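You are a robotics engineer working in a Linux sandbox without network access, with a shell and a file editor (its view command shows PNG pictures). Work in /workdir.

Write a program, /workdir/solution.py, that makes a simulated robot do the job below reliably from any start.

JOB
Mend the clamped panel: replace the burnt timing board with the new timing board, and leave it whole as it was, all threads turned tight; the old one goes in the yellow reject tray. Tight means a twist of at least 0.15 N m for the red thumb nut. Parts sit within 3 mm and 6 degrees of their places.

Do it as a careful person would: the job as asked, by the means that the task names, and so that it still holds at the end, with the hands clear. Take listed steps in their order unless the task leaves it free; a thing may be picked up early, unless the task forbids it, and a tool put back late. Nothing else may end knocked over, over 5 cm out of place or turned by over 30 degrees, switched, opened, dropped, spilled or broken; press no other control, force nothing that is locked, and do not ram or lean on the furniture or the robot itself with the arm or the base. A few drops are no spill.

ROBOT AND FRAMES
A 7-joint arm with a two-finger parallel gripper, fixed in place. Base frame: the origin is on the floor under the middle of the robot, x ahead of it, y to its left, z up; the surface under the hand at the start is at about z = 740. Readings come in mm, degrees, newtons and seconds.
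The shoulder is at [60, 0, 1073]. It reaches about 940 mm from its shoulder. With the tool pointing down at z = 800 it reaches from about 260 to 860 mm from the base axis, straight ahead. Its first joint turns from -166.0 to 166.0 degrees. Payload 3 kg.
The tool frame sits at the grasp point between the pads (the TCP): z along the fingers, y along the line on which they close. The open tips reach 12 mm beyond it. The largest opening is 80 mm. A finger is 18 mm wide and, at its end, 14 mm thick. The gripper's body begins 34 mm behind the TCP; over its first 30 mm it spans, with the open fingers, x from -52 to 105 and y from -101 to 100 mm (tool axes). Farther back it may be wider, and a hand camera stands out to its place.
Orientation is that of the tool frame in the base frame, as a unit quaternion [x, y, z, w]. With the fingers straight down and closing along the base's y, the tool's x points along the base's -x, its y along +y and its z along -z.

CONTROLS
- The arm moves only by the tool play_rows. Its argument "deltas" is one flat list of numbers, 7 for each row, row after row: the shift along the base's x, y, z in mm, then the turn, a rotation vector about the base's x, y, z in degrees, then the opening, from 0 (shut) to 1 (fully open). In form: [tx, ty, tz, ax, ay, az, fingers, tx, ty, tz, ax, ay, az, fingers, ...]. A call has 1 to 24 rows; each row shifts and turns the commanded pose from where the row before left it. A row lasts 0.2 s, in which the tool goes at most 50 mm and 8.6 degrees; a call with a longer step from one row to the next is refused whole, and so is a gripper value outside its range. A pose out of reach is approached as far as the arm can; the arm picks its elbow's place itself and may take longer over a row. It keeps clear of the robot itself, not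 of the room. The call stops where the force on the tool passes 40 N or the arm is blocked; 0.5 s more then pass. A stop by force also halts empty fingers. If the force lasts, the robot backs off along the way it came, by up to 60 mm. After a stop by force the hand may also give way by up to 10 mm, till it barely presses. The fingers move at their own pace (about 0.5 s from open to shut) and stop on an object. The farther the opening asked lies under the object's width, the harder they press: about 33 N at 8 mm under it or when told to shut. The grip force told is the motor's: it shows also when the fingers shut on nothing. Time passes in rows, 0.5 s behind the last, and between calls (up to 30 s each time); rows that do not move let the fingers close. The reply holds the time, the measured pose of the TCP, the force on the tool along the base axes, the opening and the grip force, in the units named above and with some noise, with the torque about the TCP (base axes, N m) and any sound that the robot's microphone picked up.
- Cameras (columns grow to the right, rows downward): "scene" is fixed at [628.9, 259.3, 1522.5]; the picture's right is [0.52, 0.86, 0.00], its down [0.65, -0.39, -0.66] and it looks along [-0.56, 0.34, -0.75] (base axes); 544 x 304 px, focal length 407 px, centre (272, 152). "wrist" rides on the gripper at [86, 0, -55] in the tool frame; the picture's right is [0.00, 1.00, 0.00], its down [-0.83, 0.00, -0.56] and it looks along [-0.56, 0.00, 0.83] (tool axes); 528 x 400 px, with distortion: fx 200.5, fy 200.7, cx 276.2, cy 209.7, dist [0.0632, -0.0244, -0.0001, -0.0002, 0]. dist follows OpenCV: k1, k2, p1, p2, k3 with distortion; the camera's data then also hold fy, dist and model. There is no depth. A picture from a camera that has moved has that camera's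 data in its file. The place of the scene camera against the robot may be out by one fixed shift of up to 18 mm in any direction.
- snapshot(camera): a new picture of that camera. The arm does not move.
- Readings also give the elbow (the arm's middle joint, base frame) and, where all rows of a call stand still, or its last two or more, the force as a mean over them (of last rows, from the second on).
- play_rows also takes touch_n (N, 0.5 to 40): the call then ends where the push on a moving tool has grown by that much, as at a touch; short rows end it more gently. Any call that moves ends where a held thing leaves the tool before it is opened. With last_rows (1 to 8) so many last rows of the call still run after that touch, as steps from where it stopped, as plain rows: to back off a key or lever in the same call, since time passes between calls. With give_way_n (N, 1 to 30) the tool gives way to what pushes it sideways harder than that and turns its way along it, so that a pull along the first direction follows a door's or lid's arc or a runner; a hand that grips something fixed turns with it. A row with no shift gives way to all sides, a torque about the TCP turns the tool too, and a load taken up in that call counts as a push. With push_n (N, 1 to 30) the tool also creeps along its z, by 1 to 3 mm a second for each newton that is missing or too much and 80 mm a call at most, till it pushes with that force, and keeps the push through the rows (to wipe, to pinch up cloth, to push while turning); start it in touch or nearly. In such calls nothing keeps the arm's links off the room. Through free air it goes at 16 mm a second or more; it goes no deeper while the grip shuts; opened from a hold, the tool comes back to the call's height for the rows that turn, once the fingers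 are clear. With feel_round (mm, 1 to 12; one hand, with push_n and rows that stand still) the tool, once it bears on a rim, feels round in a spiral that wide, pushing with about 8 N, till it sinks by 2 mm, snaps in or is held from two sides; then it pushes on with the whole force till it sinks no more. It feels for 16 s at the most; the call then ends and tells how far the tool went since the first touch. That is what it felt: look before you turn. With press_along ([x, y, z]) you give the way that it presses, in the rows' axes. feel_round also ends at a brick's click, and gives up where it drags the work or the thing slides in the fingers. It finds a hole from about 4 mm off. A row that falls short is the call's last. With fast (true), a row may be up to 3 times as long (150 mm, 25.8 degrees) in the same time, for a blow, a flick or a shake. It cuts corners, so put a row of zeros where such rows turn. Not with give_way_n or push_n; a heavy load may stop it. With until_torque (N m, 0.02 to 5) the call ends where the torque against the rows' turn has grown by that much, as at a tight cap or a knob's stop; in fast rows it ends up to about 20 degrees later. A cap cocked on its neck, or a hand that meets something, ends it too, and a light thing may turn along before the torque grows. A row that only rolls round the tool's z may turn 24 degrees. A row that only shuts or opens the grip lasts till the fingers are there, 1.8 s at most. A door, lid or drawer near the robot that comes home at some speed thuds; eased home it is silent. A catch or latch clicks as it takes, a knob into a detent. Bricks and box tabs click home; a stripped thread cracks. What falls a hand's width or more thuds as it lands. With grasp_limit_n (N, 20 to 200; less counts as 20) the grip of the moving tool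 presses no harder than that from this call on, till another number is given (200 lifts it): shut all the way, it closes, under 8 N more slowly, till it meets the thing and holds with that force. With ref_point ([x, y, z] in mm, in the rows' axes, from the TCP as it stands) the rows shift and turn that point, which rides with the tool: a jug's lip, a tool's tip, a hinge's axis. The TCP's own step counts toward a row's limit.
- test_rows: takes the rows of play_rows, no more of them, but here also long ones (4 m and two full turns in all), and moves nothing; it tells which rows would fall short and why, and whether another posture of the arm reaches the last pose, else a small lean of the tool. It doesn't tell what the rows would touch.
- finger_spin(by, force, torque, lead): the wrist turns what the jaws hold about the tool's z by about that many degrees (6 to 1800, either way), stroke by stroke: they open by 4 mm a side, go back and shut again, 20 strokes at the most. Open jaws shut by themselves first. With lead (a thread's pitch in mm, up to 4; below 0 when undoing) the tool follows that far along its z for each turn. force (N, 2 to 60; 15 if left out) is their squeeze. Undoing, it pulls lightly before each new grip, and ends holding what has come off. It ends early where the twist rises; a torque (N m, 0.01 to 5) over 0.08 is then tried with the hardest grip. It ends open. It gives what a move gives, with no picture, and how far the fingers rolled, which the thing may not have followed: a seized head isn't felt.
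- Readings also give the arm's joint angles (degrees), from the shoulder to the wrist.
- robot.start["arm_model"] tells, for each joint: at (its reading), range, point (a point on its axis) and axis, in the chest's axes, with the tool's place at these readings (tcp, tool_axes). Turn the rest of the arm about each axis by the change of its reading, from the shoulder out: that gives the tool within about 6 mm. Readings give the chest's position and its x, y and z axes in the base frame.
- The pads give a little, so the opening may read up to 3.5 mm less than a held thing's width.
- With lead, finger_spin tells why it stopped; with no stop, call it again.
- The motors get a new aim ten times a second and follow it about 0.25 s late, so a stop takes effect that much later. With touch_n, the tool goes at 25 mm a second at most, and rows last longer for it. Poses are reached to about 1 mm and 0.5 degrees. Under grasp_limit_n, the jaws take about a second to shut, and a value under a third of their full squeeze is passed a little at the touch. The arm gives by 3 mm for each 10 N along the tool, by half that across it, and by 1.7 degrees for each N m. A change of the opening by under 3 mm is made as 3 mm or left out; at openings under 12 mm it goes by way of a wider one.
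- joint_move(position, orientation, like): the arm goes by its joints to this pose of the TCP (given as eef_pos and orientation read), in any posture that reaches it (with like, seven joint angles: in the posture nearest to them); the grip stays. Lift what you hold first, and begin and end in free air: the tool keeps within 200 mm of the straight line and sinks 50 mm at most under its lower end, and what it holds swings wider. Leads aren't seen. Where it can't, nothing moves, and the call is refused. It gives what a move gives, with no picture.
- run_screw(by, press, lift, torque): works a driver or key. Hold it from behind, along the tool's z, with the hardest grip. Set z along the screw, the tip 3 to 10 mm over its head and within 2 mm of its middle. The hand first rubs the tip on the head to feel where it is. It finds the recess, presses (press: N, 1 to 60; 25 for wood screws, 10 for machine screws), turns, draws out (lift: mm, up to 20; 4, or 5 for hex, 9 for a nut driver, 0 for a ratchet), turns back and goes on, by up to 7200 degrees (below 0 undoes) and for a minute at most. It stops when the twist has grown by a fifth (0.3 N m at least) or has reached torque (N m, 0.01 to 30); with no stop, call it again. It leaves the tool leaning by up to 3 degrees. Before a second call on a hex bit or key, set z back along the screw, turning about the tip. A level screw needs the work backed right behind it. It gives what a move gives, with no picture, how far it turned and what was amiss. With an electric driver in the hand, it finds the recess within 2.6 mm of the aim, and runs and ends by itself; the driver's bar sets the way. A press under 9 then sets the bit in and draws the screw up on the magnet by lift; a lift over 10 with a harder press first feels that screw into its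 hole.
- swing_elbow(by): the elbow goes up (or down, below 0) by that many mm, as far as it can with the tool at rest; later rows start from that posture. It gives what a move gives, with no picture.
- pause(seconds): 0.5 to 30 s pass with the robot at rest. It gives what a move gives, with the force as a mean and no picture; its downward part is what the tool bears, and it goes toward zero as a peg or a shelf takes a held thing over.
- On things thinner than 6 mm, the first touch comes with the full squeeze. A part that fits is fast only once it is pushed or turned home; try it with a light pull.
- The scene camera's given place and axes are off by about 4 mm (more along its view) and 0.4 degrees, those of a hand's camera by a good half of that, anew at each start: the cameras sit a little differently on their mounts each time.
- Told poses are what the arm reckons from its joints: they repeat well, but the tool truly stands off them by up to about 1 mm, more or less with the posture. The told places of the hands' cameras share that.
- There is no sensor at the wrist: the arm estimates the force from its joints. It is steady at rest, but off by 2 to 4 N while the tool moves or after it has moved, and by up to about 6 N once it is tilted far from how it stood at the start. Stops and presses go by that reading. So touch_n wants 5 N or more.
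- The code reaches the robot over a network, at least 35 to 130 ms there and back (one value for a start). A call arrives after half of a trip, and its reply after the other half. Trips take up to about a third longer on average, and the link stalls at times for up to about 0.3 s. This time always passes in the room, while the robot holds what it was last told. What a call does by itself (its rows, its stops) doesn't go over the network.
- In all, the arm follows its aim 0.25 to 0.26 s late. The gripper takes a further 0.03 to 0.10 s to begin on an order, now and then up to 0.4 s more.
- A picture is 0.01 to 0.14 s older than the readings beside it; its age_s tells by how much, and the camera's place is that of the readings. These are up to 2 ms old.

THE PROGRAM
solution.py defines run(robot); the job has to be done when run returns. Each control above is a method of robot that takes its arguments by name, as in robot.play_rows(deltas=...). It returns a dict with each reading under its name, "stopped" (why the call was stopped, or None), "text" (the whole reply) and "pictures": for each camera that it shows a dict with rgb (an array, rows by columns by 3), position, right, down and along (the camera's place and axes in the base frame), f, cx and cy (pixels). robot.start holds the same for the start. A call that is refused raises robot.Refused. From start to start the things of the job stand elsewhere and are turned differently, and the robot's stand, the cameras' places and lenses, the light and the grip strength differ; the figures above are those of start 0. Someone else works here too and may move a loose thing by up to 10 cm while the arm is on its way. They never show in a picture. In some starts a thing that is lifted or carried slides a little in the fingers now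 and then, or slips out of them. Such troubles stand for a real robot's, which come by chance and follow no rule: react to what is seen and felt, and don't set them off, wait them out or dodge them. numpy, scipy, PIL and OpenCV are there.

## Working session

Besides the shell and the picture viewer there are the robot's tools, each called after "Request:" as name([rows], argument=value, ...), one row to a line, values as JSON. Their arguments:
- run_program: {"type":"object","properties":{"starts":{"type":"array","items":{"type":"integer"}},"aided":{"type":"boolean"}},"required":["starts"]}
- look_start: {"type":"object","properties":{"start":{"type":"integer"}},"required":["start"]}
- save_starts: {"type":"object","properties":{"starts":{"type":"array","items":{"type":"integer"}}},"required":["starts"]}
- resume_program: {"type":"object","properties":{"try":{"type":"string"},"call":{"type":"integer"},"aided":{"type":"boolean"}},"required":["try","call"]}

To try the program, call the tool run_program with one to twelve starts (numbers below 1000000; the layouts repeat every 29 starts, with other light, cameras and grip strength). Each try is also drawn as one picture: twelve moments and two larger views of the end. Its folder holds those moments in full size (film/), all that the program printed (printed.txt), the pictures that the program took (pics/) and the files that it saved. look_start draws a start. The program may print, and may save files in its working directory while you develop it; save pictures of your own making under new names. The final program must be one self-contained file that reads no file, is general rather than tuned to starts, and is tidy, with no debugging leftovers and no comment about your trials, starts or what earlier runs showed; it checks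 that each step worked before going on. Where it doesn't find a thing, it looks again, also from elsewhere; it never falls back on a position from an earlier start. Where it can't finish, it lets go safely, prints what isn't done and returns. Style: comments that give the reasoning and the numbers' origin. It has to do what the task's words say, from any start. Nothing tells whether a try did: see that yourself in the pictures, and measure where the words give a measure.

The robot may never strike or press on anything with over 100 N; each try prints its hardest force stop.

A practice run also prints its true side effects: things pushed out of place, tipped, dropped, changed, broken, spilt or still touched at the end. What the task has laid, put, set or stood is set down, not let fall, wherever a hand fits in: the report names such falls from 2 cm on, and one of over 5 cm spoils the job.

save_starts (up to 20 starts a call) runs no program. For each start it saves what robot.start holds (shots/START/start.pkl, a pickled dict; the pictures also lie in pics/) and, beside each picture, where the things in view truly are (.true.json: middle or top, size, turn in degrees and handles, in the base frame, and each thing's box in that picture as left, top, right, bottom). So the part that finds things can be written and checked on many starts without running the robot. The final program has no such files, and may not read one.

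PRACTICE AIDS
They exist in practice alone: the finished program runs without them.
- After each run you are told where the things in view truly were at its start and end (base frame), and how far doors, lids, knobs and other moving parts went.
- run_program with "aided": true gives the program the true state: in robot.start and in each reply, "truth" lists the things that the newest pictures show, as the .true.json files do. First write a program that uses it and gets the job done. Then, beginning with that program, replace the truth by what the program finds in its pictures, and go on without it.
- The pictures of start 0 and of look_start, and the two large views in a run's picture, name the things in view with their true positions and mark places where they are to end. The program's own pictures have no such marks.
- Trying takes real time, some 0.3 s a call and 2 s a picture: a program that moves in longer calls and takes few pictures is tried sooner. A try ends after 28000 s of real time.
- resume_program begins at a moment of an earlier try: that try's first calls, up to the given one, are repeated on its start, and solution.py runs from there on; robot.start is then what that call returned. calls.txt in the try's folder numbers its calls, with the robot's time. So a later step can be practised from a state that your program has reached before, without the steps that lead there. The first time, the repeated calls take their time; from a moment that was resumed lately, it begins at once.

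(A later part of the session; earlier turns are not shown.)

```bash
cd /workdir; ls; wc -l src/*; cat dev/mk.sh; cat src/e_job.py
```

```text
dev
old
pics
runs
shots
solution.py
src
start0
  329 src/a_core.py
  205 src/b_parts.py
  193 src/c_arm.py
  544 src/d_cell.py
  349 src/e_job.py
 1620 total
#!/bin/bash
# mk.sh [trydir upto]  -> dev build ; mk.sh final -> clean build
cd /workdir
if [ "$1" = final ]; then cat src/*.py > solution.py; else
cat src/*.py dev/log.py > solution.py
[ -n "$1" ] && echo "REPLAY=('/workdir/runs/$1',$2)" >> solution.py
fi
python -m pyflakes solution.py 2>/dev/null | grep -v redefinition; python -c "import ast;ast.parse(open('/workdir/solution.py').read())"


# ---------------------------------------------------------------- the job

PITCH = 0.8     # mm a turn, of the studs' thread
STROKE = 90.0   # degrees; farther round, a finger would meet the heat sink
LEAD_IN = 5.0   # mm over its seat, where a nut rests on the thread's start
THREAD = 24     # strokes from there to the seat
TIGHT = 0.25    # N m: the 0.15 that are asked, and 0.1 for the scatter of the measure
COVER_LEAN = 3.0  # degrees
POSTURE = (0.5, 0.5, 0.3, 0.05, 0.05, 0.15)  # how far the panel seems to move with the arm's posture


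class Repair(Handler):
    """Takes the panel apart and builds it up again round the new board.

    Each step starts from where the parts were last seen, so it can be begun again after a mishap.
    """

    def __init__(self, robot):
        # The small parts wait off the large parts' ways, so that nothing can fall on them.
        self.nuts = [thumb_nut("right thumb nut", 1, (-40, -226)), thumb_nut("left thumb nut", -1, (-100, -226))]
        self.links = [cable_link("right cable link", 1, (18, -165)), cable_link("left cable link", -1, (58, -165))]
        self.cover, self.tray, self.rest = shield_cover(), reject_tray(), board_rest()
        self.old_board = timing_board("burnt timing board", "green", FRONT)
        self.new_board = timing_board("new timing board", "blue", RIGHT)
        others = [self.cover, self.tray, self.rest, self.old_board, self.new_board]
        super().__init__(robot, self.nuts + self.links + others)

    def steps(self):
        return ([("find the panel and the parts", self.take_stock)]
                + [(f"take off the {nut.name}", partial(self.remove_nut, nut)) for nut in self.nuts]
                + [(f"take off the {part.name}", partial(self.remove, part)) for part in [self.cover] + self.links]
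                + [("lay the burnt board in the reject tray", self.reject_board),
                   ("fit the new timing board", self.fit_board)]
                + [(f"plug in the {link.name}", partial(self.fit_link, link)) for link in self.links[::-1]]
                + [("put the shield cover on", self.fit_cover)]
                + [(f"tighten the {nut.name}", partial(self.fit_nut, nut)) for nut in self.nuts[::-1]])

    def take_stock(self):
        outlines = PANEL_OUTLINES + [ring(STUD_X * side, 0, 64, 12.5, "red", 24, wall=None) for side in SIDES]
        view = self.find_panel(outlines)
        for part in self.nuts + [self.cover]:
            part.frame = self.panel @ part.home
        self.survey(outlines, view)
        for part in self.nuts + self.links + [self.cover, self.old_board]:
            part.frame = self.seat(part)
        self.discover(self.new_board, self.rest.top)
        self.rest.frame = pose(*self.new_board.frame[:2, 3], self.panel[2, 3], yaw_of(self.new_board.frame))
        self.discover(self.tray, 0)

    def discover(self, part, height):
        """Looks for a part on the bench round the panel."""
        for x, y in ((170, -140), (300, -140), (-170, -140), (0, -200), (-300, -140)):
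            view = self.look_from(self.over(x, y, 210))
            part.frame = self.panel @ pose(x, y + 60, height)
            part.frame = self.recognise(view, part, 280)
            if part.frame is not None:
                return
        raise GiveUp(f"the {part.name} wasn't found")

    def seat(self, part):
        """How a part lies in its place. Till the nuts press it down, the cover leans to the front."""
        return self.panel @ moved(part.home, [0, 0, 0, COVER_LEAN * (part is self.cover), 0, 0])

    def seated(self, part):
        """Within the 3 mm that are asked. The cover may also lie level, which lifts its edge by 3 more."""
        return part.apart(part.frame, self.seat(part)) < (6 if part is self.cover else 3)

    # ------------------------------------------------------------ turning a nut

    def on_stud(self, nut):
        x, y, z = place(inverse(self.panel @ nut.home), nut.frame[:3, 3])
        return np.hypot(x, y) < 2.5 and z < LEAD_IN + 3 and tilt_of(nut.frame) < 8

    def reach_for(self, nut, way):
        """Sets the open fingers round a nut on its stud, for a stroke (way 1 undoes, -1 does up)."""
        arm, grasp = self.arm, nut.grasps[0]
        rise = np.clip(nut.frame[2, 3] - (self.panel @ nut.home)[2, 3], 0, LEAD_IN)
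        tool = self.panel @ nut.home @ pose(0, 0, rise, -way * STROKE / 2) @ grasp.tool
        arm.opening = grasp.opening
        self.travel(lifted(tool, 20))
        arm.settle(lifted(tool, 20))
        if arm.feel(tool) > 2.5:
            raise Mishap("the fingers came down on something")
        self.held, self.grasp, self.in_hand = nut, grasp, inverse(grasp.tool)

    def stroke(self, way, rows=4, angle=STROKE, **options):
        """Shuts on the nut and turns it, following its thread. Tells whether the turn was stopped."""
        arm = self.arm
        arm.held_width = None
        row = np.array([0, 0, PITCH / 360, 0, 0, 1]) * way * angle / rows
        stopped = arm.play([STILL] + [row] * rows, [0] * (rows + 1), **options)
        if abs(arm.width - self.grasp.width) > 3:
            raise Mishap("the nut isn't between the fingers")
        return stopped

    def stroke_back(self, way):
        """Opens and rolls the hand back to the start of a stroke."""
        turn = wrap(yaw_of(self.panel) - way * STROKE / 2 - yaw_of(self.arm.aim))
        self.arm.play([STILL] + [[0, 0, 0, 0, 0, turn / 4]] * 4, [self.grasp.opening] * 5)

    def is_tight(self):
        """Turns the nut on bit by bit, and measures the twist that it bears after each bit.

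        The torque reading has an offset that changes with every move of the arm, so it is read
        once more with the fingers open. The bits cover more than one of the rim's flats (45
        degrees), since the pads pass on little twist just after they have slipped over a corner.
        """
        arm = self.arm
        for _ in range(6):
            self.stroke(-1, 3, 12)
            gripping = arm.reply["wrist_torque"][2]
            arm.fingers(self.grasp.opening)
            if gripping - arm.reply["wrist_torque"][2] >= TIGHT:
                return True
        return False

    def comes_loose(self):
        """A light pull: 3 mm up make 10 N at the most, and a nut on its thread doesn't follow."""
        arm = self.arm
        height = arm.tool[2, 3]
        arm.play([[0, 0, 1.5, 0, 0, 0]] * 2 + [STILL] * 2)
        if arm.tool[2, 3] - height > 1.8:
            return True
        arm.shift(-3)
        return False

    # ------------------------------------------------------------ taking apart

    def remove(self, part):
        """Lays a part where it is to wait, also one that has fallen elsewhere: the bench has little room."""
        spots = self.room_for(part)
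        if not self.on_bench(part) or np.linalg.norm(between(part.frame, spots[0])[:3]) > 20:
            self.fetch(part, self.locate(part))
            self.park(spots)

    def remove_nut(self, nut):
        if not self.on_stud(nut):
            return self.remove(nut)
        spots = self.room_for(nut)
        self.reach_for(nut, 1)
        for count in range(2 * THREAD):
            self.stroke(1)
            if count % 4 == 0 and self.comes_loose():
                break
            self.stroke_back(1)
        else:
            self.let_go()
            raise GiveUp(f"the {nut.name} doesn't come off")
        nut.frame = self.arm.tool @ self.in_hand
        self.close_on(nut, self.grasp)
        self.draw_off()
        self.park(spots)

    def in_tray(self):
        local = place(inverse(self.tray.frame) @ self.old_board.frame, self.old_board.corners())
        return bool(np.all(abs(local[:, :2]) < (56, 78)) and local[:, 2].max() < 20)

    def tray_spot(self):
        """Where the held board is laid: lengthwise in the tray's middle, if the arm reaches that."""
        floor = pose(*self.tray.frame[:2, 3], self.panel[2, 3] + 4, yaw_of(self.tray.frame))
        options = []
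        for aside, turn in itertools.product((0, -15, 15), (90, 270)):
            spot = floor @ pose(aside, 0, 0, turn) @ pose(0, 10)
            tool = self.tool_for(spot)
            off = abs(wrap(yaw_of(tool) - yaw_of(self.panel) + 20))
            options.append((self.arm.strain(tool) + 0.2 * abs(aside) + 0.01 * off, spot))
        return min(options, key=lambda option: option[0])[1]

    def reject_board(self):
        board, tray = self.old_board, self.tray
        self.locate(tray)
        if self.in_tray():
            return
        self.fetch(board, self.locate(board))
        # It leaves the studs' tips by the shortest way, to the front, and is turned only over the tray:
        # lengthwise it would fit into the gap beside the panel.
        if self.seated(board):
            self.travel(self.raised(self.tool_for(self.panel @ pose(0, -50) @ board.home)))
        unturned = self.tool_for(pose(*self.tray_spot()[:3, 3], yaw_of(board.frame)))
        self.travel(self.raised(self.arm.within_reach(unturned)))
        for attempt in range(5):
            self.travel(self.raised(self.tool_for(self.tray_spot())))
            # The tray is loose too, so it is looked at once more from over it.
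            before = tray.frame
            if self.recognise(self.check_hold()[0], tray, 0) is None:
                tray.astray = True
                self.locate(tray)
            if tray.apart(before, tray.frame) < 10 and self.set_down(self.tray_spot(), 8 + 2 * attempt):
                break
        else:
            raise Mishap("the burnt board doesn't go into the tray")
        self.locate(board)
        if not self.in_tray():
            raise Mishap("the burnt board doesn't lie in the tray")

    # ------------------------------------------------------------ building up

    def line_up(self, home, height):
        """Holds the part that high over its place. The part and the panel are taken from one and
        the same picture, so that the arm's own errors drop out. Gives the tool's pose at home."""
        part = self.held
        self.travel(lifted(self.tool_for(self.panel @ home), height))
        view, doubt = self.check_hold()
        if doubt > 2:  # the fit changes by up to 1.8 mm with what lies behind the part
            raise Mishap(f"the {part.name} has slid in the fingers")
        view.blank(place(view.tool @ self.in_hand, part.corners()))
        return self.tool_for(fit([view], PANEL_OUTLINES, self.panel, POSTURE, (4, 2.5))[0] @ home)

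    def insert(self, home, height, spread, goes_in):
        """Tries the held part at its place, and then `spread` mm off it all round."""
        arm = self.arm
        if self.grasp.rank >= MAKESHIFT:
            raise Mishap(f"the {self.held.name} has to be laid down and taken squarely")
        ring_of_tries = [spread * np.exp(1j * np.radians(angle)) for angle in (0, 180, 60, 240, 120, 300)]
        for offset in [0j] + ring_of_tries:
            tool = moved(self.line_up(home, height), [offset.real, offset.imag, 0, 0, 0, 0])
            arm.settle(lifted(tool, height))
            if goes_in(tool):
                return
            arm.shift(tool[2, 3] + height - arm.aim[2, 3], 4)
        raise Mishap(f"the {self.held.name} doesn't go in")

    def sinks(self, depth):
        """The test for a part that goes over the studs: it comes within `depth` of its place."""
        return lambda tool: self.arm.feel(tool, 5) < depth

    def snaps(self, tool):
        """The test for a link: it snaps into its sockets under a straight push."""
        arm = self.arm
        arm.sounds = ""
        if arm.feel(tool, 3, 1.5) < 4 and "snap" not in arm.sounds:
            arm.play([[0, 0, -0.5, 0, 0, 0]] * 24, touch_n=22)
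        return "snap" in arm.sounds

    def confirm(self, part):
        """Looks whether a part that was just let go sits in its place."""
        part.frame = self.seat(part)
        self.locate(part)
        if not self.seated(part):
            raise Mishap(f"the {part.name} doesn't sit in its place")

    def fit_board(self):
        board = self.new_board
        view = self.locate(board)
        if not self.seated(board):
            self.fetch(board, view)
            # A finger on its edge meets the strip 5 mm early; from there it slides down the studs.
            self.insert(board.home, 35, 1.3, self.sinks(8))
            self.let_go(self.grasp.width + 9)
            self.confirm(board)

    def fit_link(self, link):
        self.fetch(link, self.locate(link))
        self.insert(link.home, 8, 1.0, self.snaps)
        self.let_go()
        self.confirm(link)

    def fit_cover(self):
        cover = self.cover
        view = self.locate(cover)
        if not self.seated(cover):
            self.fetch(cover, view)
            self.insert(cover.home, 33, 1.3, self.sinks(4))
            self.let_go()
            self.confirm(cover)

    def fit_nut(self, nut):
        arm = self.arm
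        view = self.locate(nut)
        if self.on_stud(nut):
            self.reach_for(nut, -1)
        else:
            self.fetch(nut, view)
            self.insert(nut.home @ pose(0, 0, LEAD_IN, STROKE / 2), 12, 1.3, self.sinks(2.5))
            arm.shift(-1.0)  # a light press lets the thread take
        for count in range(2 * THREAD):
            # The last turn is slower, since a stop takes effect late. The reading's wander alone
            # can end a stroke, so a stop is only the sign to measure.
            if self.stroke(-1, 4 if count < THREAD - 3 else 8, until_torque=TIGHT + 0.05):
                self.stroke_back(-1)
                if self.is_tight():
                    break
            self.stroke_back(-1)
        else:
            raise Mishap(f"the {nut.name} doesn't get tight")
        self.let_go()
        nut.frame = self.panel @ nut.home
        if count < THREAD - 5:
            self.remove_nut(nut)
            raise Mishap(f"the {nut.name} jammed short of its seat")

    # ------------------------------------------------------------ the whole

    def recover(self):
        """After a mishap: lays down what is still held, or gets clear and finds what was lost."""
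        arm, part = self.arm, self.held
        if part and arm.held_width and arm.width > 0.5 * arm.held_width:
            spots = [lifted(self.rest.frame, self.rest.top)] if part is self.new_board else self.free_spots(part)
            self.park(spots + [part.frame])  # at worst, back where it was taken from
            return
        if part:
            frame = arm.tool @ self.in_hand
            self.held, part.astray = None, True
            height = np.median(self.ground(place(frame, part.points()), 10, [part]))
            part.frame = pose(*frame[:2, 3], height, yaw_of(frame))
        arm.held_width = None
        if arm.opening == 0 and arm.width > 1.5:
            arm.fingers(arm.width + 10)
        arm.shift(50, 10)
        arm.opening = 40
        for part in self.parts:
            if part.astray:
                self.locate(part)

    def attempt(self, name, step):
        for count in range(10):
            try:
                if count:
                    self.recover()
                return step()
            except Mishap as mishap:
                print(f"While trying to {name}: {mishap}.")
        raise GiveUp("it went wrong ten times")

    def let_go_safely(self):
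        """Lowers what is still held till it bears on something, opens, and rises."""
        arm = self.arm
        arm.held_width = None
        if self.held and arm.width > 1.5:
            arm.feel(self.over(0, 0, FINGER_TIP))
        arm.fingers(arm.width + 10)
        arm.shift(60, 10)

    def carry_out(self):
        steps = self.steps()
        try:
            while steps:
                self.attempt(*steps[0])
                print("Done:", steps.pop(0)[0])
            self.arm.shift(120, 40)
        except (GiveUp, self.robot.Refused) as reason:
            self.let_go_safely()
            print(f"Stopped: {reason}. Not done: " + "; ".join(name for name, _ in steps) + ".")


def run(robot):
    Repair(robot).carry_out()
```

```bash
cd /workdir; cat src/d_cell.py
```

```text
# ---------------------------------------------------------------- seeing

BENCH_Z = 740.0      # as told; the panel's survey measures it
CARRY_HEIGHT = 38.0  # over the bench: clears the parked cover (32 mm), and a slip falls little
OWN_COLOUR = 0.25    # least share of a part in its colour; the burnt board has only 0.4
WRONG_WAY_UP = 0.06  # by how much a part has to fit better on its top or rim, since most land upright
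# The instruction board slopes up from 130 mm behind the panel's studs, and shows pictures of the parts.
# Up to these y of the panel's frame a part is believed, and the hand goes to look.
PARTS_END, LOOKS_END = 100.0, 65.0
AREA_MIDDLE, AREA = (0, -190, 0), (330, 90, 2.0)  # the bench before the panel: half sizes and the map's cell
# How a fallen part may lie: higher or lower than thought (mm), rolled or pitched (degrees).
LIES = [(0, 0, 0), (14, 0, 0), (-14, 0, 0), (5, 0, 16), (5, 0, -16), (5, 22, 0), (5, -22, 0)]


def guess_panel(view):
    """The best match of a picture's coloured spots with the clamps, nuts and strip: (score, frame)."""
    def spots(colour, height):
        mask = (coloured(view.rgb, colour) & (view.clear > 0)).astype(np.uint8)
        _, _, stats, centres = cv2.connectedComponentsWithStats(mask)
        areas = stats[:, cv2.CC_STAT_AREA]
        largest = [i for i in np.argsort(-areas) if i and areas[i] > 4][:25]
        return view.on_level(centres[largest], BENCH_Z + height) @ [1, 1j, 0]

    # Places are complex numbers here, so that a turn and a scale make one factor.
    orange, red, green = spots("orange", 18), spots("red", 58), spots("green", 32)
    clamps = np.array(CLAMPS) @ [1, 1j]
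    marks = [(clamps, orange), (STUD_X * np.array(SIDES), red), (84 * np.array(SIDES) - 55j, green)]
    best = (0.0, None)
    for first, second in itertools.permutations(orange, 2):
        for one, other in itertools.combinations(clamps, 2):
            factor = (second - first) / (other - one)
            if not 0.88 < abs(factor) < 1.12:
                continue
            origin = first - factor * one
            misses = np.concatenate([abs((origin + factor * model)[:, None] - seen).min(1)
                                     for model, seen in marks if len(seen)])
            score = np.sum(np.clip(1.3 - misses / 25, 0, 1))
            if score > best[0]:
                best = (score, pose(origin.real, origin.imag, BENCH_Z, np.angle(factor, deg=True)))
    return best


class Cell:
    """The robot with what it knows of the bench: the panel's frame and the loose parts."""

    def __init__(self, robot, parts):
        self.robot, self.arm, self.parts = robot, Arm(robot), parts
        self.camera_in_tool = inverse(self.arm.tool) @ camera_of(robot.start["pictures"]["wrist"])
        self.mount = np.zeros(6)
        self.panel = None
        self.bare = None     # a map of where the bench is bare
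        self.held = None     # the part in the fingers,
        self.grasp = None    # how it was taken,
        self.in_hand = None  # and its frame in the tool's
        self.as_taken = self.as_seen = None  # that frame at the grasp: as planned, and as the camera had it

    def look(self):
        """A picture from the hand. Its place is taken from the tool's pose, since the place told
        with it stands half a millimetre off that, and it is the tool that has to get to things."""
        picture, tool = self.robot.snapshot(camera="wrist")["pictures"]["wrist"], self.arm.tool
        return View(picture, tool @ self.camera_in_tool, self.mount, tool, self.arm.width)

    def over(self, x, y, z, yaw=FRONT):
        """The tool pointing down at a place in the panel's frame; the camera is on the side `yaw`."""
        return self.panel @ pose(x, y, z, yaw) @ DOWN

    # ------------------------------------------------------------ room

    def ground(self, points, margin, without=()):
        """The height of the highest known thing within `margin` of each point."""
        heights = np.full(len(points), self.panel[2, 3])
        things = [(part.frame, part.blocks) for part in self.parts
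                  if part.frame is not None and part is not self.held and part not in without]
        for frame, blocks in [(self.panel, PANEL_BLOCKS)] + things:
            local = place(inverse(pose(*frame[:3, 3], yaw_of(frame))), points)[:, :2]
            for block in blocks:
                near = np.all(abs(local - block[:2]) < np.divide(block[2:4], 2) + margin, 1)
                heights[near] = np.maximum(heights[near], place(frame, corners(block))[:, 2].max())
        return heights

    def clearance(self, tool, opening, margin=1.5, without=()):
        """How far the hand in that pose is over everything else."""
        points = place(tool, hand_points(opening))
        return np.min(points[:, 2] - self.ground(points, margin, without))

    def raised(self, tool):
        """That pose, lifted as far as is needed for the hand and its load to move about there."""
        points = hand_points(self.arm.width if self.held else max(self.arm.width, self.arm.opening))
        if self.held:
            points = np.vstack([points, place(self.in_hand, self.held.points())])
        points = place(tool, points)
        floor = np.maximum(self.ground(points, 14) + 6, self.panel[2, 3] + CARRY_HEIGHT)
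        return lifted(tool, max(0, np.max(floor - points[:, 2])))

    def travel(self, target):
        """Goes up, across as low as is clear, and down to the target."""
        arm = self.arm
        pace = 25.0 if self.held else 42.0
        for _ in range(3):
            way = arm.way_to(target, 0.8 * pace)
            heights = np.array([self.raised(frame)[2, 3] for frame in way])
            # Each step is as high as its neighbours need, which covers the stretch between them.
            heights = np.max([heights, np.r_[heights[1:], 0], np.r_[0, heights[:-1]]], 0)
            for frame, height in zip(way, heights):
                frame[2, 3] = height
            first = [way[0], None] if heights[0] > arm.aim[2, 3] + 1 else []
            last = [None, target] if heights[-1] > target[2, 3] + 1 else []
            if not arm.follow(first + way[1:] + last + [None], pace):
                return
            arm.shift(25)
            if arm.wrist_turned_over():
                arm.get_ready()
        raise Mishap("the arm didn't get there")

    def look_from(self, tool):
        beyond = max(0, (inverse(self.panel) @ tool)[1, 3] - LOOKS_END)
        tool = moved(tool, np.r_[-beyond * self.panel[:3, 1], 0, 0, 0])
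        self.travel(self.raised(self.arm.within_reach(tool)))
        return self.look()

    # ------------------------------------------------------------ the panel

    def search_views(self):
        """Pictures of the room: those of the start, then from the hand, turned and swung round."""
        arm = self.arm
        scene = self.robot.start["pictures"]["scene"]
        yield View(scene, camera_of(scene))
        yield self.look()
        x, y, z = arm.tool[:3, 3]
        for swing in (0, 40, -40):
            for turn in (0, 60, -60):
                outward = np.degrees(np.arctan2(y, x)) + 180 + turn
                tool = pose(yaw=swing) @ pose(x, y, max(z, BENCH_Z + 320), outward) @ DOWN
                arm.follow(arm.way_to(tool, 40))
                yield self.look()

    def find_panel(self, outlines):
        """Finds the panel by its colours and makes sure of it from close by."""
        arm = self.arm
        arm.get_ready()
        for view in self.search_views():
            score, self.panel = guess_panel(view)
            if score < 4.2:  # of 8 marks; two of them match by construction
                continue
            # Across at the present height, since nothing is known of the bench yet.
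            height = max(arm.aim[2, 3] - BENCH_Z, 260)
            arm.follow(arm.way_to(arm.within_reach(self.over(0, -110, height)), 40))
            score, self.panel = guess_panel(self.look())
            if score < 5.5:
                continue
            view = self.look_from(self.over(0, -60, 180))
            score, self.panel = guess_panel(view)
            if score >= 5.5:
                self.panel, share, _ = fit([view], outlines, self.panel, (8, 8, 8, 0.3, 0.3, 3), (10, 7, 4, 3))
                if share > 0.4:
                    return view
            arm.shift(height - 180, 45)
        raise GiveUp("the panel wasn't found")

    def survey(self, outlines, first_view):
        """Fits the panel and the hand camera's mount together. Views from half a turn round tell
        the one from the other, except in height: a touch on the heat sink settles that."""
        spots = [(-15, -25, 115, -135), (0, -10, 105, -90), (10, -20, 115, -45), (20, -15, 110, 0),
                 (15, 0, 120, 45)]
        views = [first_view] + [self.look_from(self.over(*spot)) for spot in spots]
        self.panel, share, self.mount = fit(views, outlines, self.panel, (5, 5, 5, 0.1, 0.1, 1),
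                                            (8, 8, 6, 4, 3, 2.5), (2, 2, 2, 0.3, 0.3, 0.3))
        if share < 0.45:
            raise Mishap("the panel doesn't look as it should")
        # The camera's height scatters by 2.5 mm, so 15 mm either way cover any mount.
        expected = self.over(0, -12, SINK_TOP + FINGER_TIP)
        self.arm.opening = 0
        self.travel(lifted(expected, 20))
        error = self.arm.feel(expected, 18, 1.5)
        if abs(error) > 15:
            raise Mishap("the cover isn't where it was seen")
        self.panel[2, 3] += error
        self.mount[:3] += views[-1].told[2, :3] * error
        self.arm.shift(15)
        self.arm.opening = 40

    def map_bench(self):
        """Looks where the bench before the panel is bare. What is hidden stays as it was last seen."""
        view = self.look_from(self.over(0, -125, 190))
        for part in self.parts:
            view.blank(place(self.frame_of(part), part.corners()))
        area = self.panel @ pose(*AREA_MIDDLE)
        rgb, seen = view.from_above(area, *AREA)
        points = place(area, grid(*AREA)).reshape(-1, 3)
        seen &= self.ground(points, 3).reshape(seen.shape) <= self.panel[2, 3]
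        seen = cv2.erode(seen.astype(np.uint8), np.ones((5, 5), np.uint8)) > 0
        # Bare bench has the colour of the strip just before the panel, in light or shade, and
        # hangs together with it; the bench's edge and all things on it differ.
        x, y, _ = np.moveaxis(grid(*AREA) + AREA_MIDDLE, -1, 0)
        strip = (abs(x) < 120) & (y > -150) & (y < -100)
        if self.bare is None:
            self.bare = strip
        sample = seen & self.bare
        if not sample.any():
            return
        rgb = cv2.GaussianBlur(rgb, (0, 0), 0.8)
        value = rgb.sum(-1)
        shares = rgb / (value[..., None] + 1)
        bare = ((abs(shares - np.median(shares[sample], 0)).max(-1) < 0.025)
                & (value > 0.3 * np.median(value[sample])))
        bare = np.where(seen, bare, self.bare).astype(np.uint8)
        bare = cv2.morphologyEx(bare, cv2.MORPH_OPEN, np.ones((3, 3), np.uint8))
        labels = cv2.connectedComponents(bare, connectivity=4)[1]
        self.bare = (bare > 0) & np.isin(labels, labels[strip])

    # ------------------------------------------------------------ loose parts

    def frame_of(self, part):
        return self.arm.tool @ self.in_hand if part is self.held else part.frame

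    def without_lookalikes(self, view, part):
        """The picture with all other known things of the part's colour blanked."""
        colour, search = part.patch[0], copy.copy(view)
        search.clear = view.clear.copy()
        for other in self.parts:
            if other is not part and other.frame is not None and other.patch[0] == colour:
                search.blank(place(other.frame, other.corners()))
        for block in PANEL_COLOURS.get(colour, []):
            search.blank(place(self.panel, corners(block, block[4] - 8)))
        return search

    def guesses(self, search, part, radius):
        """Frames from which to look for a part: round each patch of its colour and size."""
        colour, middle, length, width, direction = part.patch
        for patch in patches(search, pose(*place(part.frame, middle)), colour, length, width, radius, 3):
            sight = search.camera[:3, 3] - patch[:3, 3]
            lies = [moved(patch, np.r_[rise * sight / sight[2], patch[:3, :2] @ lean]) for rise, *lean in LIES]
            for lie in [fit_silhouette(search, patch, colour, length, width)] + lies if part.grasps else [patch]:
                for turn in (0, 90, 180, 270)[:part.period // 90 or 1]:
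                    if turn % 180 == 0 or length < 1.5 * width:
                        yield lie @ pose(yaw=turn - direction) @ pose(*-np.array(middle))

    def colour_share(self, view, search, part, frame):
        """How much of a part in that frame has its colour, of what the picture shows of it."""
        colour, middle, length, width, direction = part.patch
        plane = frame @ pose(*middle, direction)
        rgb, own = search.from_above(plane, length, length, 1.0)
        inside = np.all(abs(grid(length, length, 1.0)[..., :2]) < (length / 2, width / 2), -1)
        inside &= view.from_above(plane, length, length, 1.0)[1]
        return np.sum(coloured(rgb, colour) & own & inside) / (inside.sum() + 1)

    def matches(self, view, part, radius):
        """Scores and frames of a part's shape in one picture, at its last known place or within `radius`
        of it. Edges alone can be another thing's, so what lies within them has to have the part's colour."""
        search = self.without_lookalikes(view, part)
        fits = []

        def try_out(guess, *options):
            """Notes a fit from this guess; tells whether it shows the part clearly where it is expected."""
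            frame, share, _ = fit([view], part.outlines, guess, *options)
            expected = not part.astray and np.linalg.norm(between(part.frame, frame)[:3]) < 6
            if (share < (POOR_FIT if expected else GOOD_FIT)
                    or place(frame, part.points())[:, 2].mean() < self.panel[2, 3] - 8
                    or (inverse(self.panel) @ frame)[1, 3] > PARTS_END
                    or self.colour_share(view, search, part, frame) < OWN_COLOUR):
                return False
            # A slight lean can soak up a poor edge, the more easily the smaller the part, so it counts against a fit.
            fits.append((share - 0.3 * min(tilt_of(frame), 15) / part.patch[2], frame))
            return expected and share > GOOD_FIT + 0.05

        for guess in [part.frame] + ([] if part.home is None else [self.panel @ part.home]):
            if try_out(guess, (4, 4, 1.5, 0.7, 0.7, 5)):
                return fits[-1:]
        # What is never taken up can't have fallen: it stands level on the bench.
        slack = (8, 8, 8, 8, 8, 10) if part.grasps else (8, 8, 0.5, 0.2, 0.2, 10)
        for guess in self.guesses(search, part, radius):
            try_out(guess, slack, (9, 6, 4, 2.5) if part.grasps else (16, 9, 6, 4, 2.5))
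        return fits

    def recognise(self, view, part, radius):
        """A part's frame in one picture, or None. One that has fallen may lie any way up."""
        if self.held and self.held is not part:
            view.blank(place(self.frame_of(self.held), self.held.corners()))
        found = [(-np.inf, part.shape, None)]
        for shape in part.shapes if part.astray else [part.shape]:
            part.shape = shape
            for score, frame in self.matches(view, part, radius):
                # A small part's wrong shape mostly fits only where it would hover, or reach into what
                # it lies on; the right one comes within 1.5 mm of that.
                points = place(frame, part.points())
                gaps = points[:, 2] - self.ground(points, 0, [part])
                misfit = np.clip(max(gaps.min(), -np.median(gaps)) - 1.5, 0, 6)
                doubt = 0.03 * misfit * part.small + WRONG_WAY_UP * bool(shape.topple)
                found.append((score - doubt, shape, frame))
        _, part.shape, frame = max(found, key=lambda match: match[0])
        return frame

    def tool_on(self, part, grasp, turn):
        """The tool's pose for a grasp. A lean within the fit's scatter is left to the pads, but
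        fingertips that are set down on a part have to be square to it."""
        upright = pose(yaw=yaw_of(part.frame if part.period else self.panel))[:3, :3]
        if tilt_of(part.frame) > (1.5 if grasp.by_touch else 10 if part.small else 5):
            upright = Rotation.align_vectors(part.frame[:3, 2], [0, 0, 1])[0].as_matrix() @ upright
        tool = pose(yaw=turn) @ grasp.tool
        tool[:3, 3] = place(part.frame, tool[:3, 3])
        tool[:3, :3] = upright @ tool[:3, :3]
        return tool

    def best_grasp(self, part):
        """The best way to take a part as it lies: the grasp and the tool's pose. Costs are in degrees
        of the hand's turn from its usual side; a mm of overlap with other things is as bad as a rank."""
        ways = []
        for grasp, turn in itertools.product(part.grasps, range(0, 360, part.period or 15)):
            tool = self.tool_on(part, grasp, turn)
            room = min(self.clearance(tool @ pose(z=-back), grasp.opening, without=[part]) for back in (0, 10))
            failures = sum(np.linalg.norm(tool[:3, 3] - other[:3, 3]) < 5 and tool[:3, 2] @ other[:3, 2] > 0.99
                           and abs(wrap(yaw_of(tool) - yaw_of(other), 180)) < 35 for other in part.failed)
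            facing = yaw_of(tool) - yaw_of(self.panel)
            off = abs(wrap(facing - part.facing)) + 0.3 * abs(wrap(facing - FRONT))
            cost = off + 250 * (grasp.rank + max(0, -room - 1) + 3 * failures) + 20 * self.arm.strain(tool)
            ways.append((cost, grasp, tool))
        return min(ways, key=lambda way: way[0])[1:]

    def vantage(self, part, height):
        """A pose from which the camera looks nearly straight down on a part, past the fingers."""
        yaw = yaw_of(self.best_grasp(part)[1]) if part.grasps else yaw_of(self.panel) + part.facing
        return pose(*place(part.frame, part.patch[1]), yaw) @ pose(-42, 0, height) @ DOWN

    def locate(self, part):
        """Finds a part anew from close by; where it isn't there, from higher up and from the sides."""
        close = 30 + 0.45 * part.patch[2]
        searches = [(0, 0, 0, 120), (150, 0, 0, 200), (150, -60, 110, 260), (150, -60, -110, 260),
                    (230, 90, 0, 320)]
        for height, x, y, radius in searches[part.astray:]:
            if height:
                frame = self.recognise(self.look_from(self.vantage(part, height) @ pose(x, y)), part, radius)
                if frame is None:
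                    continue
                part.frame = frame
            for _ in range(3):
                view = self.look_from(self.vantage(part, close))
                frame = self.recognise(view, part, 120)
                if frame is None:
                    break
                shift, part.frame = part.apart(part.frame, frame), frame
                if shift < 15:
                    part.astray = False
                    return view
        raise GiveUp(f"the {part.name} wasn't found")


# ---------------------------------------------------------------- handling

class Handler(Cell):
    """Takes parts up and lays them down."""

    def pick(self, part, first):
        """Takes a part from where it was found in the picture `first`, and lifts it clear."""
        arm = self.arm
        part.astray = True  # should this fail, it is looked for afresh
        # A second picture from just over it gives its height and lean, and shows it is still there.
        tool = self.go_over(part)[2]
        second = self.look()
        frame = fit([first, second], part.outlines, part.frame, (3, 3, 3, 4, 4, 3), (6, 4, 2.5))[0]
        if fit([second], part.outlines, frame, (1.5, 1.5, 1.5, 1, 1, 2), (4, 2.5))[1] < POOR_FIT:
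            part.failed.append(tool)  # or it lies in the hand's shade, and shows better from another side
            raise Mishap(f"the {part.name} has moved")
        part.frame = frame
        grasp, near, tool = self.go_over(part)
        arm.settle(near)
        part.failed.append(tool)
        short = arm.feel(tool, 4 * grasp.by_touch, 1.5 if grasp.by_touch else 3, tool[:3, 2])
        if short > min(1.5 + len(part.failed), 5):  # after vain tries, a shallow hold has to do
            raise Mishap("the fingers came down on something")
        if grasp.by_touch or short > 2.5:
            arm.follow([arm.aim @ pose(z=-0.4)])
        self.close_on(part, grasp)
        part.failed, part.astray = [], False
        self.draw_off()

    def go_over(self, part):
        """Brings the open hand over a part. Gives the grasp, the pose in which the fingertips are
        5 mm over the part, and the pose in which it is taken."""
        grasp, tool = self.best_grasp(part)
        near = tool @ pose(z=grasp.tool[2, 3] - part.top - FINGER_TIP - 5)
        way = between(self.arm.aim, self.raised(near))
        if grasp.opening != self.arm.opening or abs(way).max() > 4:
            self.arm.opening = grasp.opening
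            self.travel(self.raised(near))
        return grasp, near, tool

    def close_on(self, part, grasp):
        """Shuts the fingers, and notes how the part sits in them."""
        arm = self.arm
        offset = place(inverse(arm.tool), part.frame[:3, 3])
        arm.fingers(0)
        if abs(arm.width - grasp.width) > 2.6:
            raise Mishap(f"the fingers shut at {arm.width:.0f} mm")
        arm.held_width = grasp.width
        self.held, self.grasp = part, grasp
        self.as_taken = inverse(grasp.tool)  # the pads have squared it
        self.as_taken[[0, 2], 3] = offset[[0, 2]]
        self.in_hand = self.as_taken.copy()
        self.as_seen, _ = self.see_held(self.look())
        # Seen from the hand, a small part's lean and its place along the line of sight are vague.
        # There the view from above counts, and later pictures only show whether it has slid.
        if part.small:
            self.in_hand[1, 3] = self.as_seen[1, 3]
        else:
            self.in_hand = self.as_seen

    def see_held(self, view):
        """The held part's frame in the tool's as a picture has it, and the share of its outline met.
        Each fit starts from the grasp, since fits that build on each other drift."""
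        slack = (1.5, 1.5, 0.5, 1, 1, 2) if self.held.small else (3, 3, 3, 5, 5, 5)
        seen, share, _ = fit([view], self.held.outlines, view.tool @ self.as_taken, slack, (9, 6, 4, 2.5))
        return inverse(view.tool) @ seen, share

    def draw_off(self):
        """Lifts the held part straight up, clear of the studs or sockets."""
        arm = self.arm
        height = self.raised(arm.aim)[2, 3]
        if all(arm.shift(height - arm.aim[2, 3], 4, touch_n=14) for _ in range(4)):
            self.let_go()
            raise Mishap("the part is stuck")

    def check_hold(self):
        """Looks how the held part sits now. Gives the picture, and how far the part may be from
        where it is thought to be in the hand (mm). A large part's slide is measured and allowed for."""
        view = self.look()
        seen, share = self.see_held(view)
        if share < POOR_FIT:
            return view, np.inf
        if not self.held.small:
            self.in_hand = self.as_seen = seen
        return view, self.held.apart(seen, self.as_seen)

    def tool_for(self, frame):
        """The tool's pose that brings the held part to a frame; a round part leaves the turn free."""
        if not self.held.period:
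            return frame @ DOWN @ pose(*-self.in_hand[:3, 3])
        tools = [frame @ pose(yaw=turn) @ inverse(self.in_hand) for turn in range(0, 360, self.held.period)]
        return min(tools, key=lambda tool: abs(wrap(yaw_of(tool) - yaw_of(frame @ self.grasp.tool))))

    def let_go(self, opening=None):
        """Opens, and rises straight up from the part."""
        arm, part = self.arm, self.held
        part.frame = arm.tool @ self.in_hand
        arm.fingers(opening or self.grasp.opening)
        self.held = None
        arm.shift(part.top + FINGER_TIP - self.grasp.tool[2, 3] + 20)

    def set_down(self, frame, early=8.0):
        """Lays the held part at a level frame; false where it bears more than `early` mm too soon."""
        tool = self.tool_for(frame)
        self.travel(self.raised(tool))
        if self.arm.feel(tool, 6, 4) > early:
            self.arm.shift(15)
            return False
        self.let_go()
        return True

    def free_spots(self, part, away_from=None):
        """Up to three frames on the bare bench with room for a part and the fingers."""
        self.map_bench()
        area, cells, cell = self.panel @ pose(*AREA_MIDDLE), grid(*AREA), AREA[2]
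        heights = self.ground(place(area, cells).reshape(-1, 3), 3, [part]).reshape(self.bare.shape)
        bare = np.uint8(self.bare & (heights <= self.panel[2, 3]))
        if away_from:  # the open fingers need 40 mm round that part's middle
            bare &= np.linalg.norm(place(inverse(away_from.frame) @ area, cells), axis=-1) > 40
        grasp = self.grasp if self.held else self.best_grasp(part)[0]
        hand = hand_points(grasp.opening)
        fingers, body = (place(grasp.tool, hand[which]) for which in (hand[:, 2] > -10, hand[:, 2] <= -10))
        spots = []
        for facing in sorted((FRONT, RIGHT), key=lambda side: side != part.facing):
            # The part with the open fingers, and 7 mm round them, has to lie on bare bench.
            turn = pose(yaw=facing - yaw_of(grasp.tool))
            outline = place(turn, np.vstack([part.points(), fingers]))[:, :2]
            low, high = outline.min(0) - 7, outline.max(0) + 7
            size, anchor = np.ceil((high - low) / cell).astype(int), (-low / cell).astype(int)
            fits = cv2.erode(bare, np.ones(size[::-1], np.uint8), anchor=anchor.tolist(), borderValue=0)
            places = cells[fits > 0]
            wish = np.subtract((*part.parking, 0), AREA_MIDDLE)
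            for x, y, _ in places[np.argsort(np.linalg.norm(places - wish, axis=1))]:
                frame = area @ pose(x, y) @ turn
                if any(np.linalg.norm(frame[:3, 3] - spot[:3, 3]) < 35 for spot in spots):
                    continue
                points = place(frame, body)
                if np.all(points[:, 2] > self.ground(points, 5, [part])) and self.arm.strain(frame @ grasp.tool) < 1:
                    spots.append(frame)
                    if len(spots) == 3:
                        return spots
        return spots

    def park(self, spots):
        """Lays the held part on one of these spots. One that hangs askew touches down sooner."""
        name = self.held.name
        if not any(self.set_down(spot, early) for early in (8, 20) for spot in spots):
            raise GiveUp(f"the {name} can't be laid down")

    def room_for(self, part, away_from=None):
        spots = self.free_spots(part, away_from)
        if not spots:
            raise GiveUp(f"there is no room to lay the {part.name} down")
        return spots

    def on_bench(self, part):
        """Whether a part lies flat on the bench."""
        return part.frame[2, 3] < self.panel[2, 3] + 3 and tilt_of(part.frame) < 6

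    def hinders(self, other, part):
        """Whether another part leaves the fingers no way to this one. After two vain tries it is
        enough that the two lie close together, since the one may lean on the other."""
        rest = [third for third in self.parts if third is not other]
        points = place(part.frame, part.points())
        if len(part.failed) > 1 and np.any(self.ground(points, 8, rest) > self.ground(points, 8, self.parts)):
            return True
        grasp, tool = self.best_grasp(part)
        return (self.clearance(tool, grasp.opening, without=rest)
                < min(-1, self.clearance(tool, grasp.opening, without=self.parts)))

    def fetch(self, part, view):
        """Picks a part up the right way up. Others that hinder this are moved aside first."""
        for other in self.parts:
            if other is not part and other.grasps and self.on_bench(other) and self.hinders(other, part):
                spots = self.free_spots(other, part)
                if spots:
                    self.pick(other, self.locate(other))
                    self.park(spots)
                    part.astray = True  # it may have settled
                view = self.locate(part)
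        self.pick(part, view)
        if part.topple:
            self.turn_over(*part.topple)
            raise Mishap(f"the {part.name} lay the wrong way up")

    def turn_over(self, overhang, height):
        """Lets the held part topple over the front edge of the panel's base, where the bench is clearest.
        The hand can't turn it over itself: its body meets the bench at a lean of 40 degrees."""
        part, zone = self.held, net((-35, 35), (-65, -10), (0, 0), 5)
        x = min(range(60, -61, -20), key=lambda x: self.ground(place(self.panel @ pose(x, PANEL_EDGE), zone), 0).sum())
        turn = FRONT - yaw_of(self.grasp.tool)
        tool = self.panel @ pose(x, PANEL_EDGE - overhang, PANEL_TOP + height, turn) @ self.grasp.tool
        self.travel(self.raised(tool))
        self.arm.feel(tool)
        self.let_go(self.grasp.width + 14)
        part.frame, part.astray = self.panel @ pose(x, PANEL_EDGE - 28), True
```

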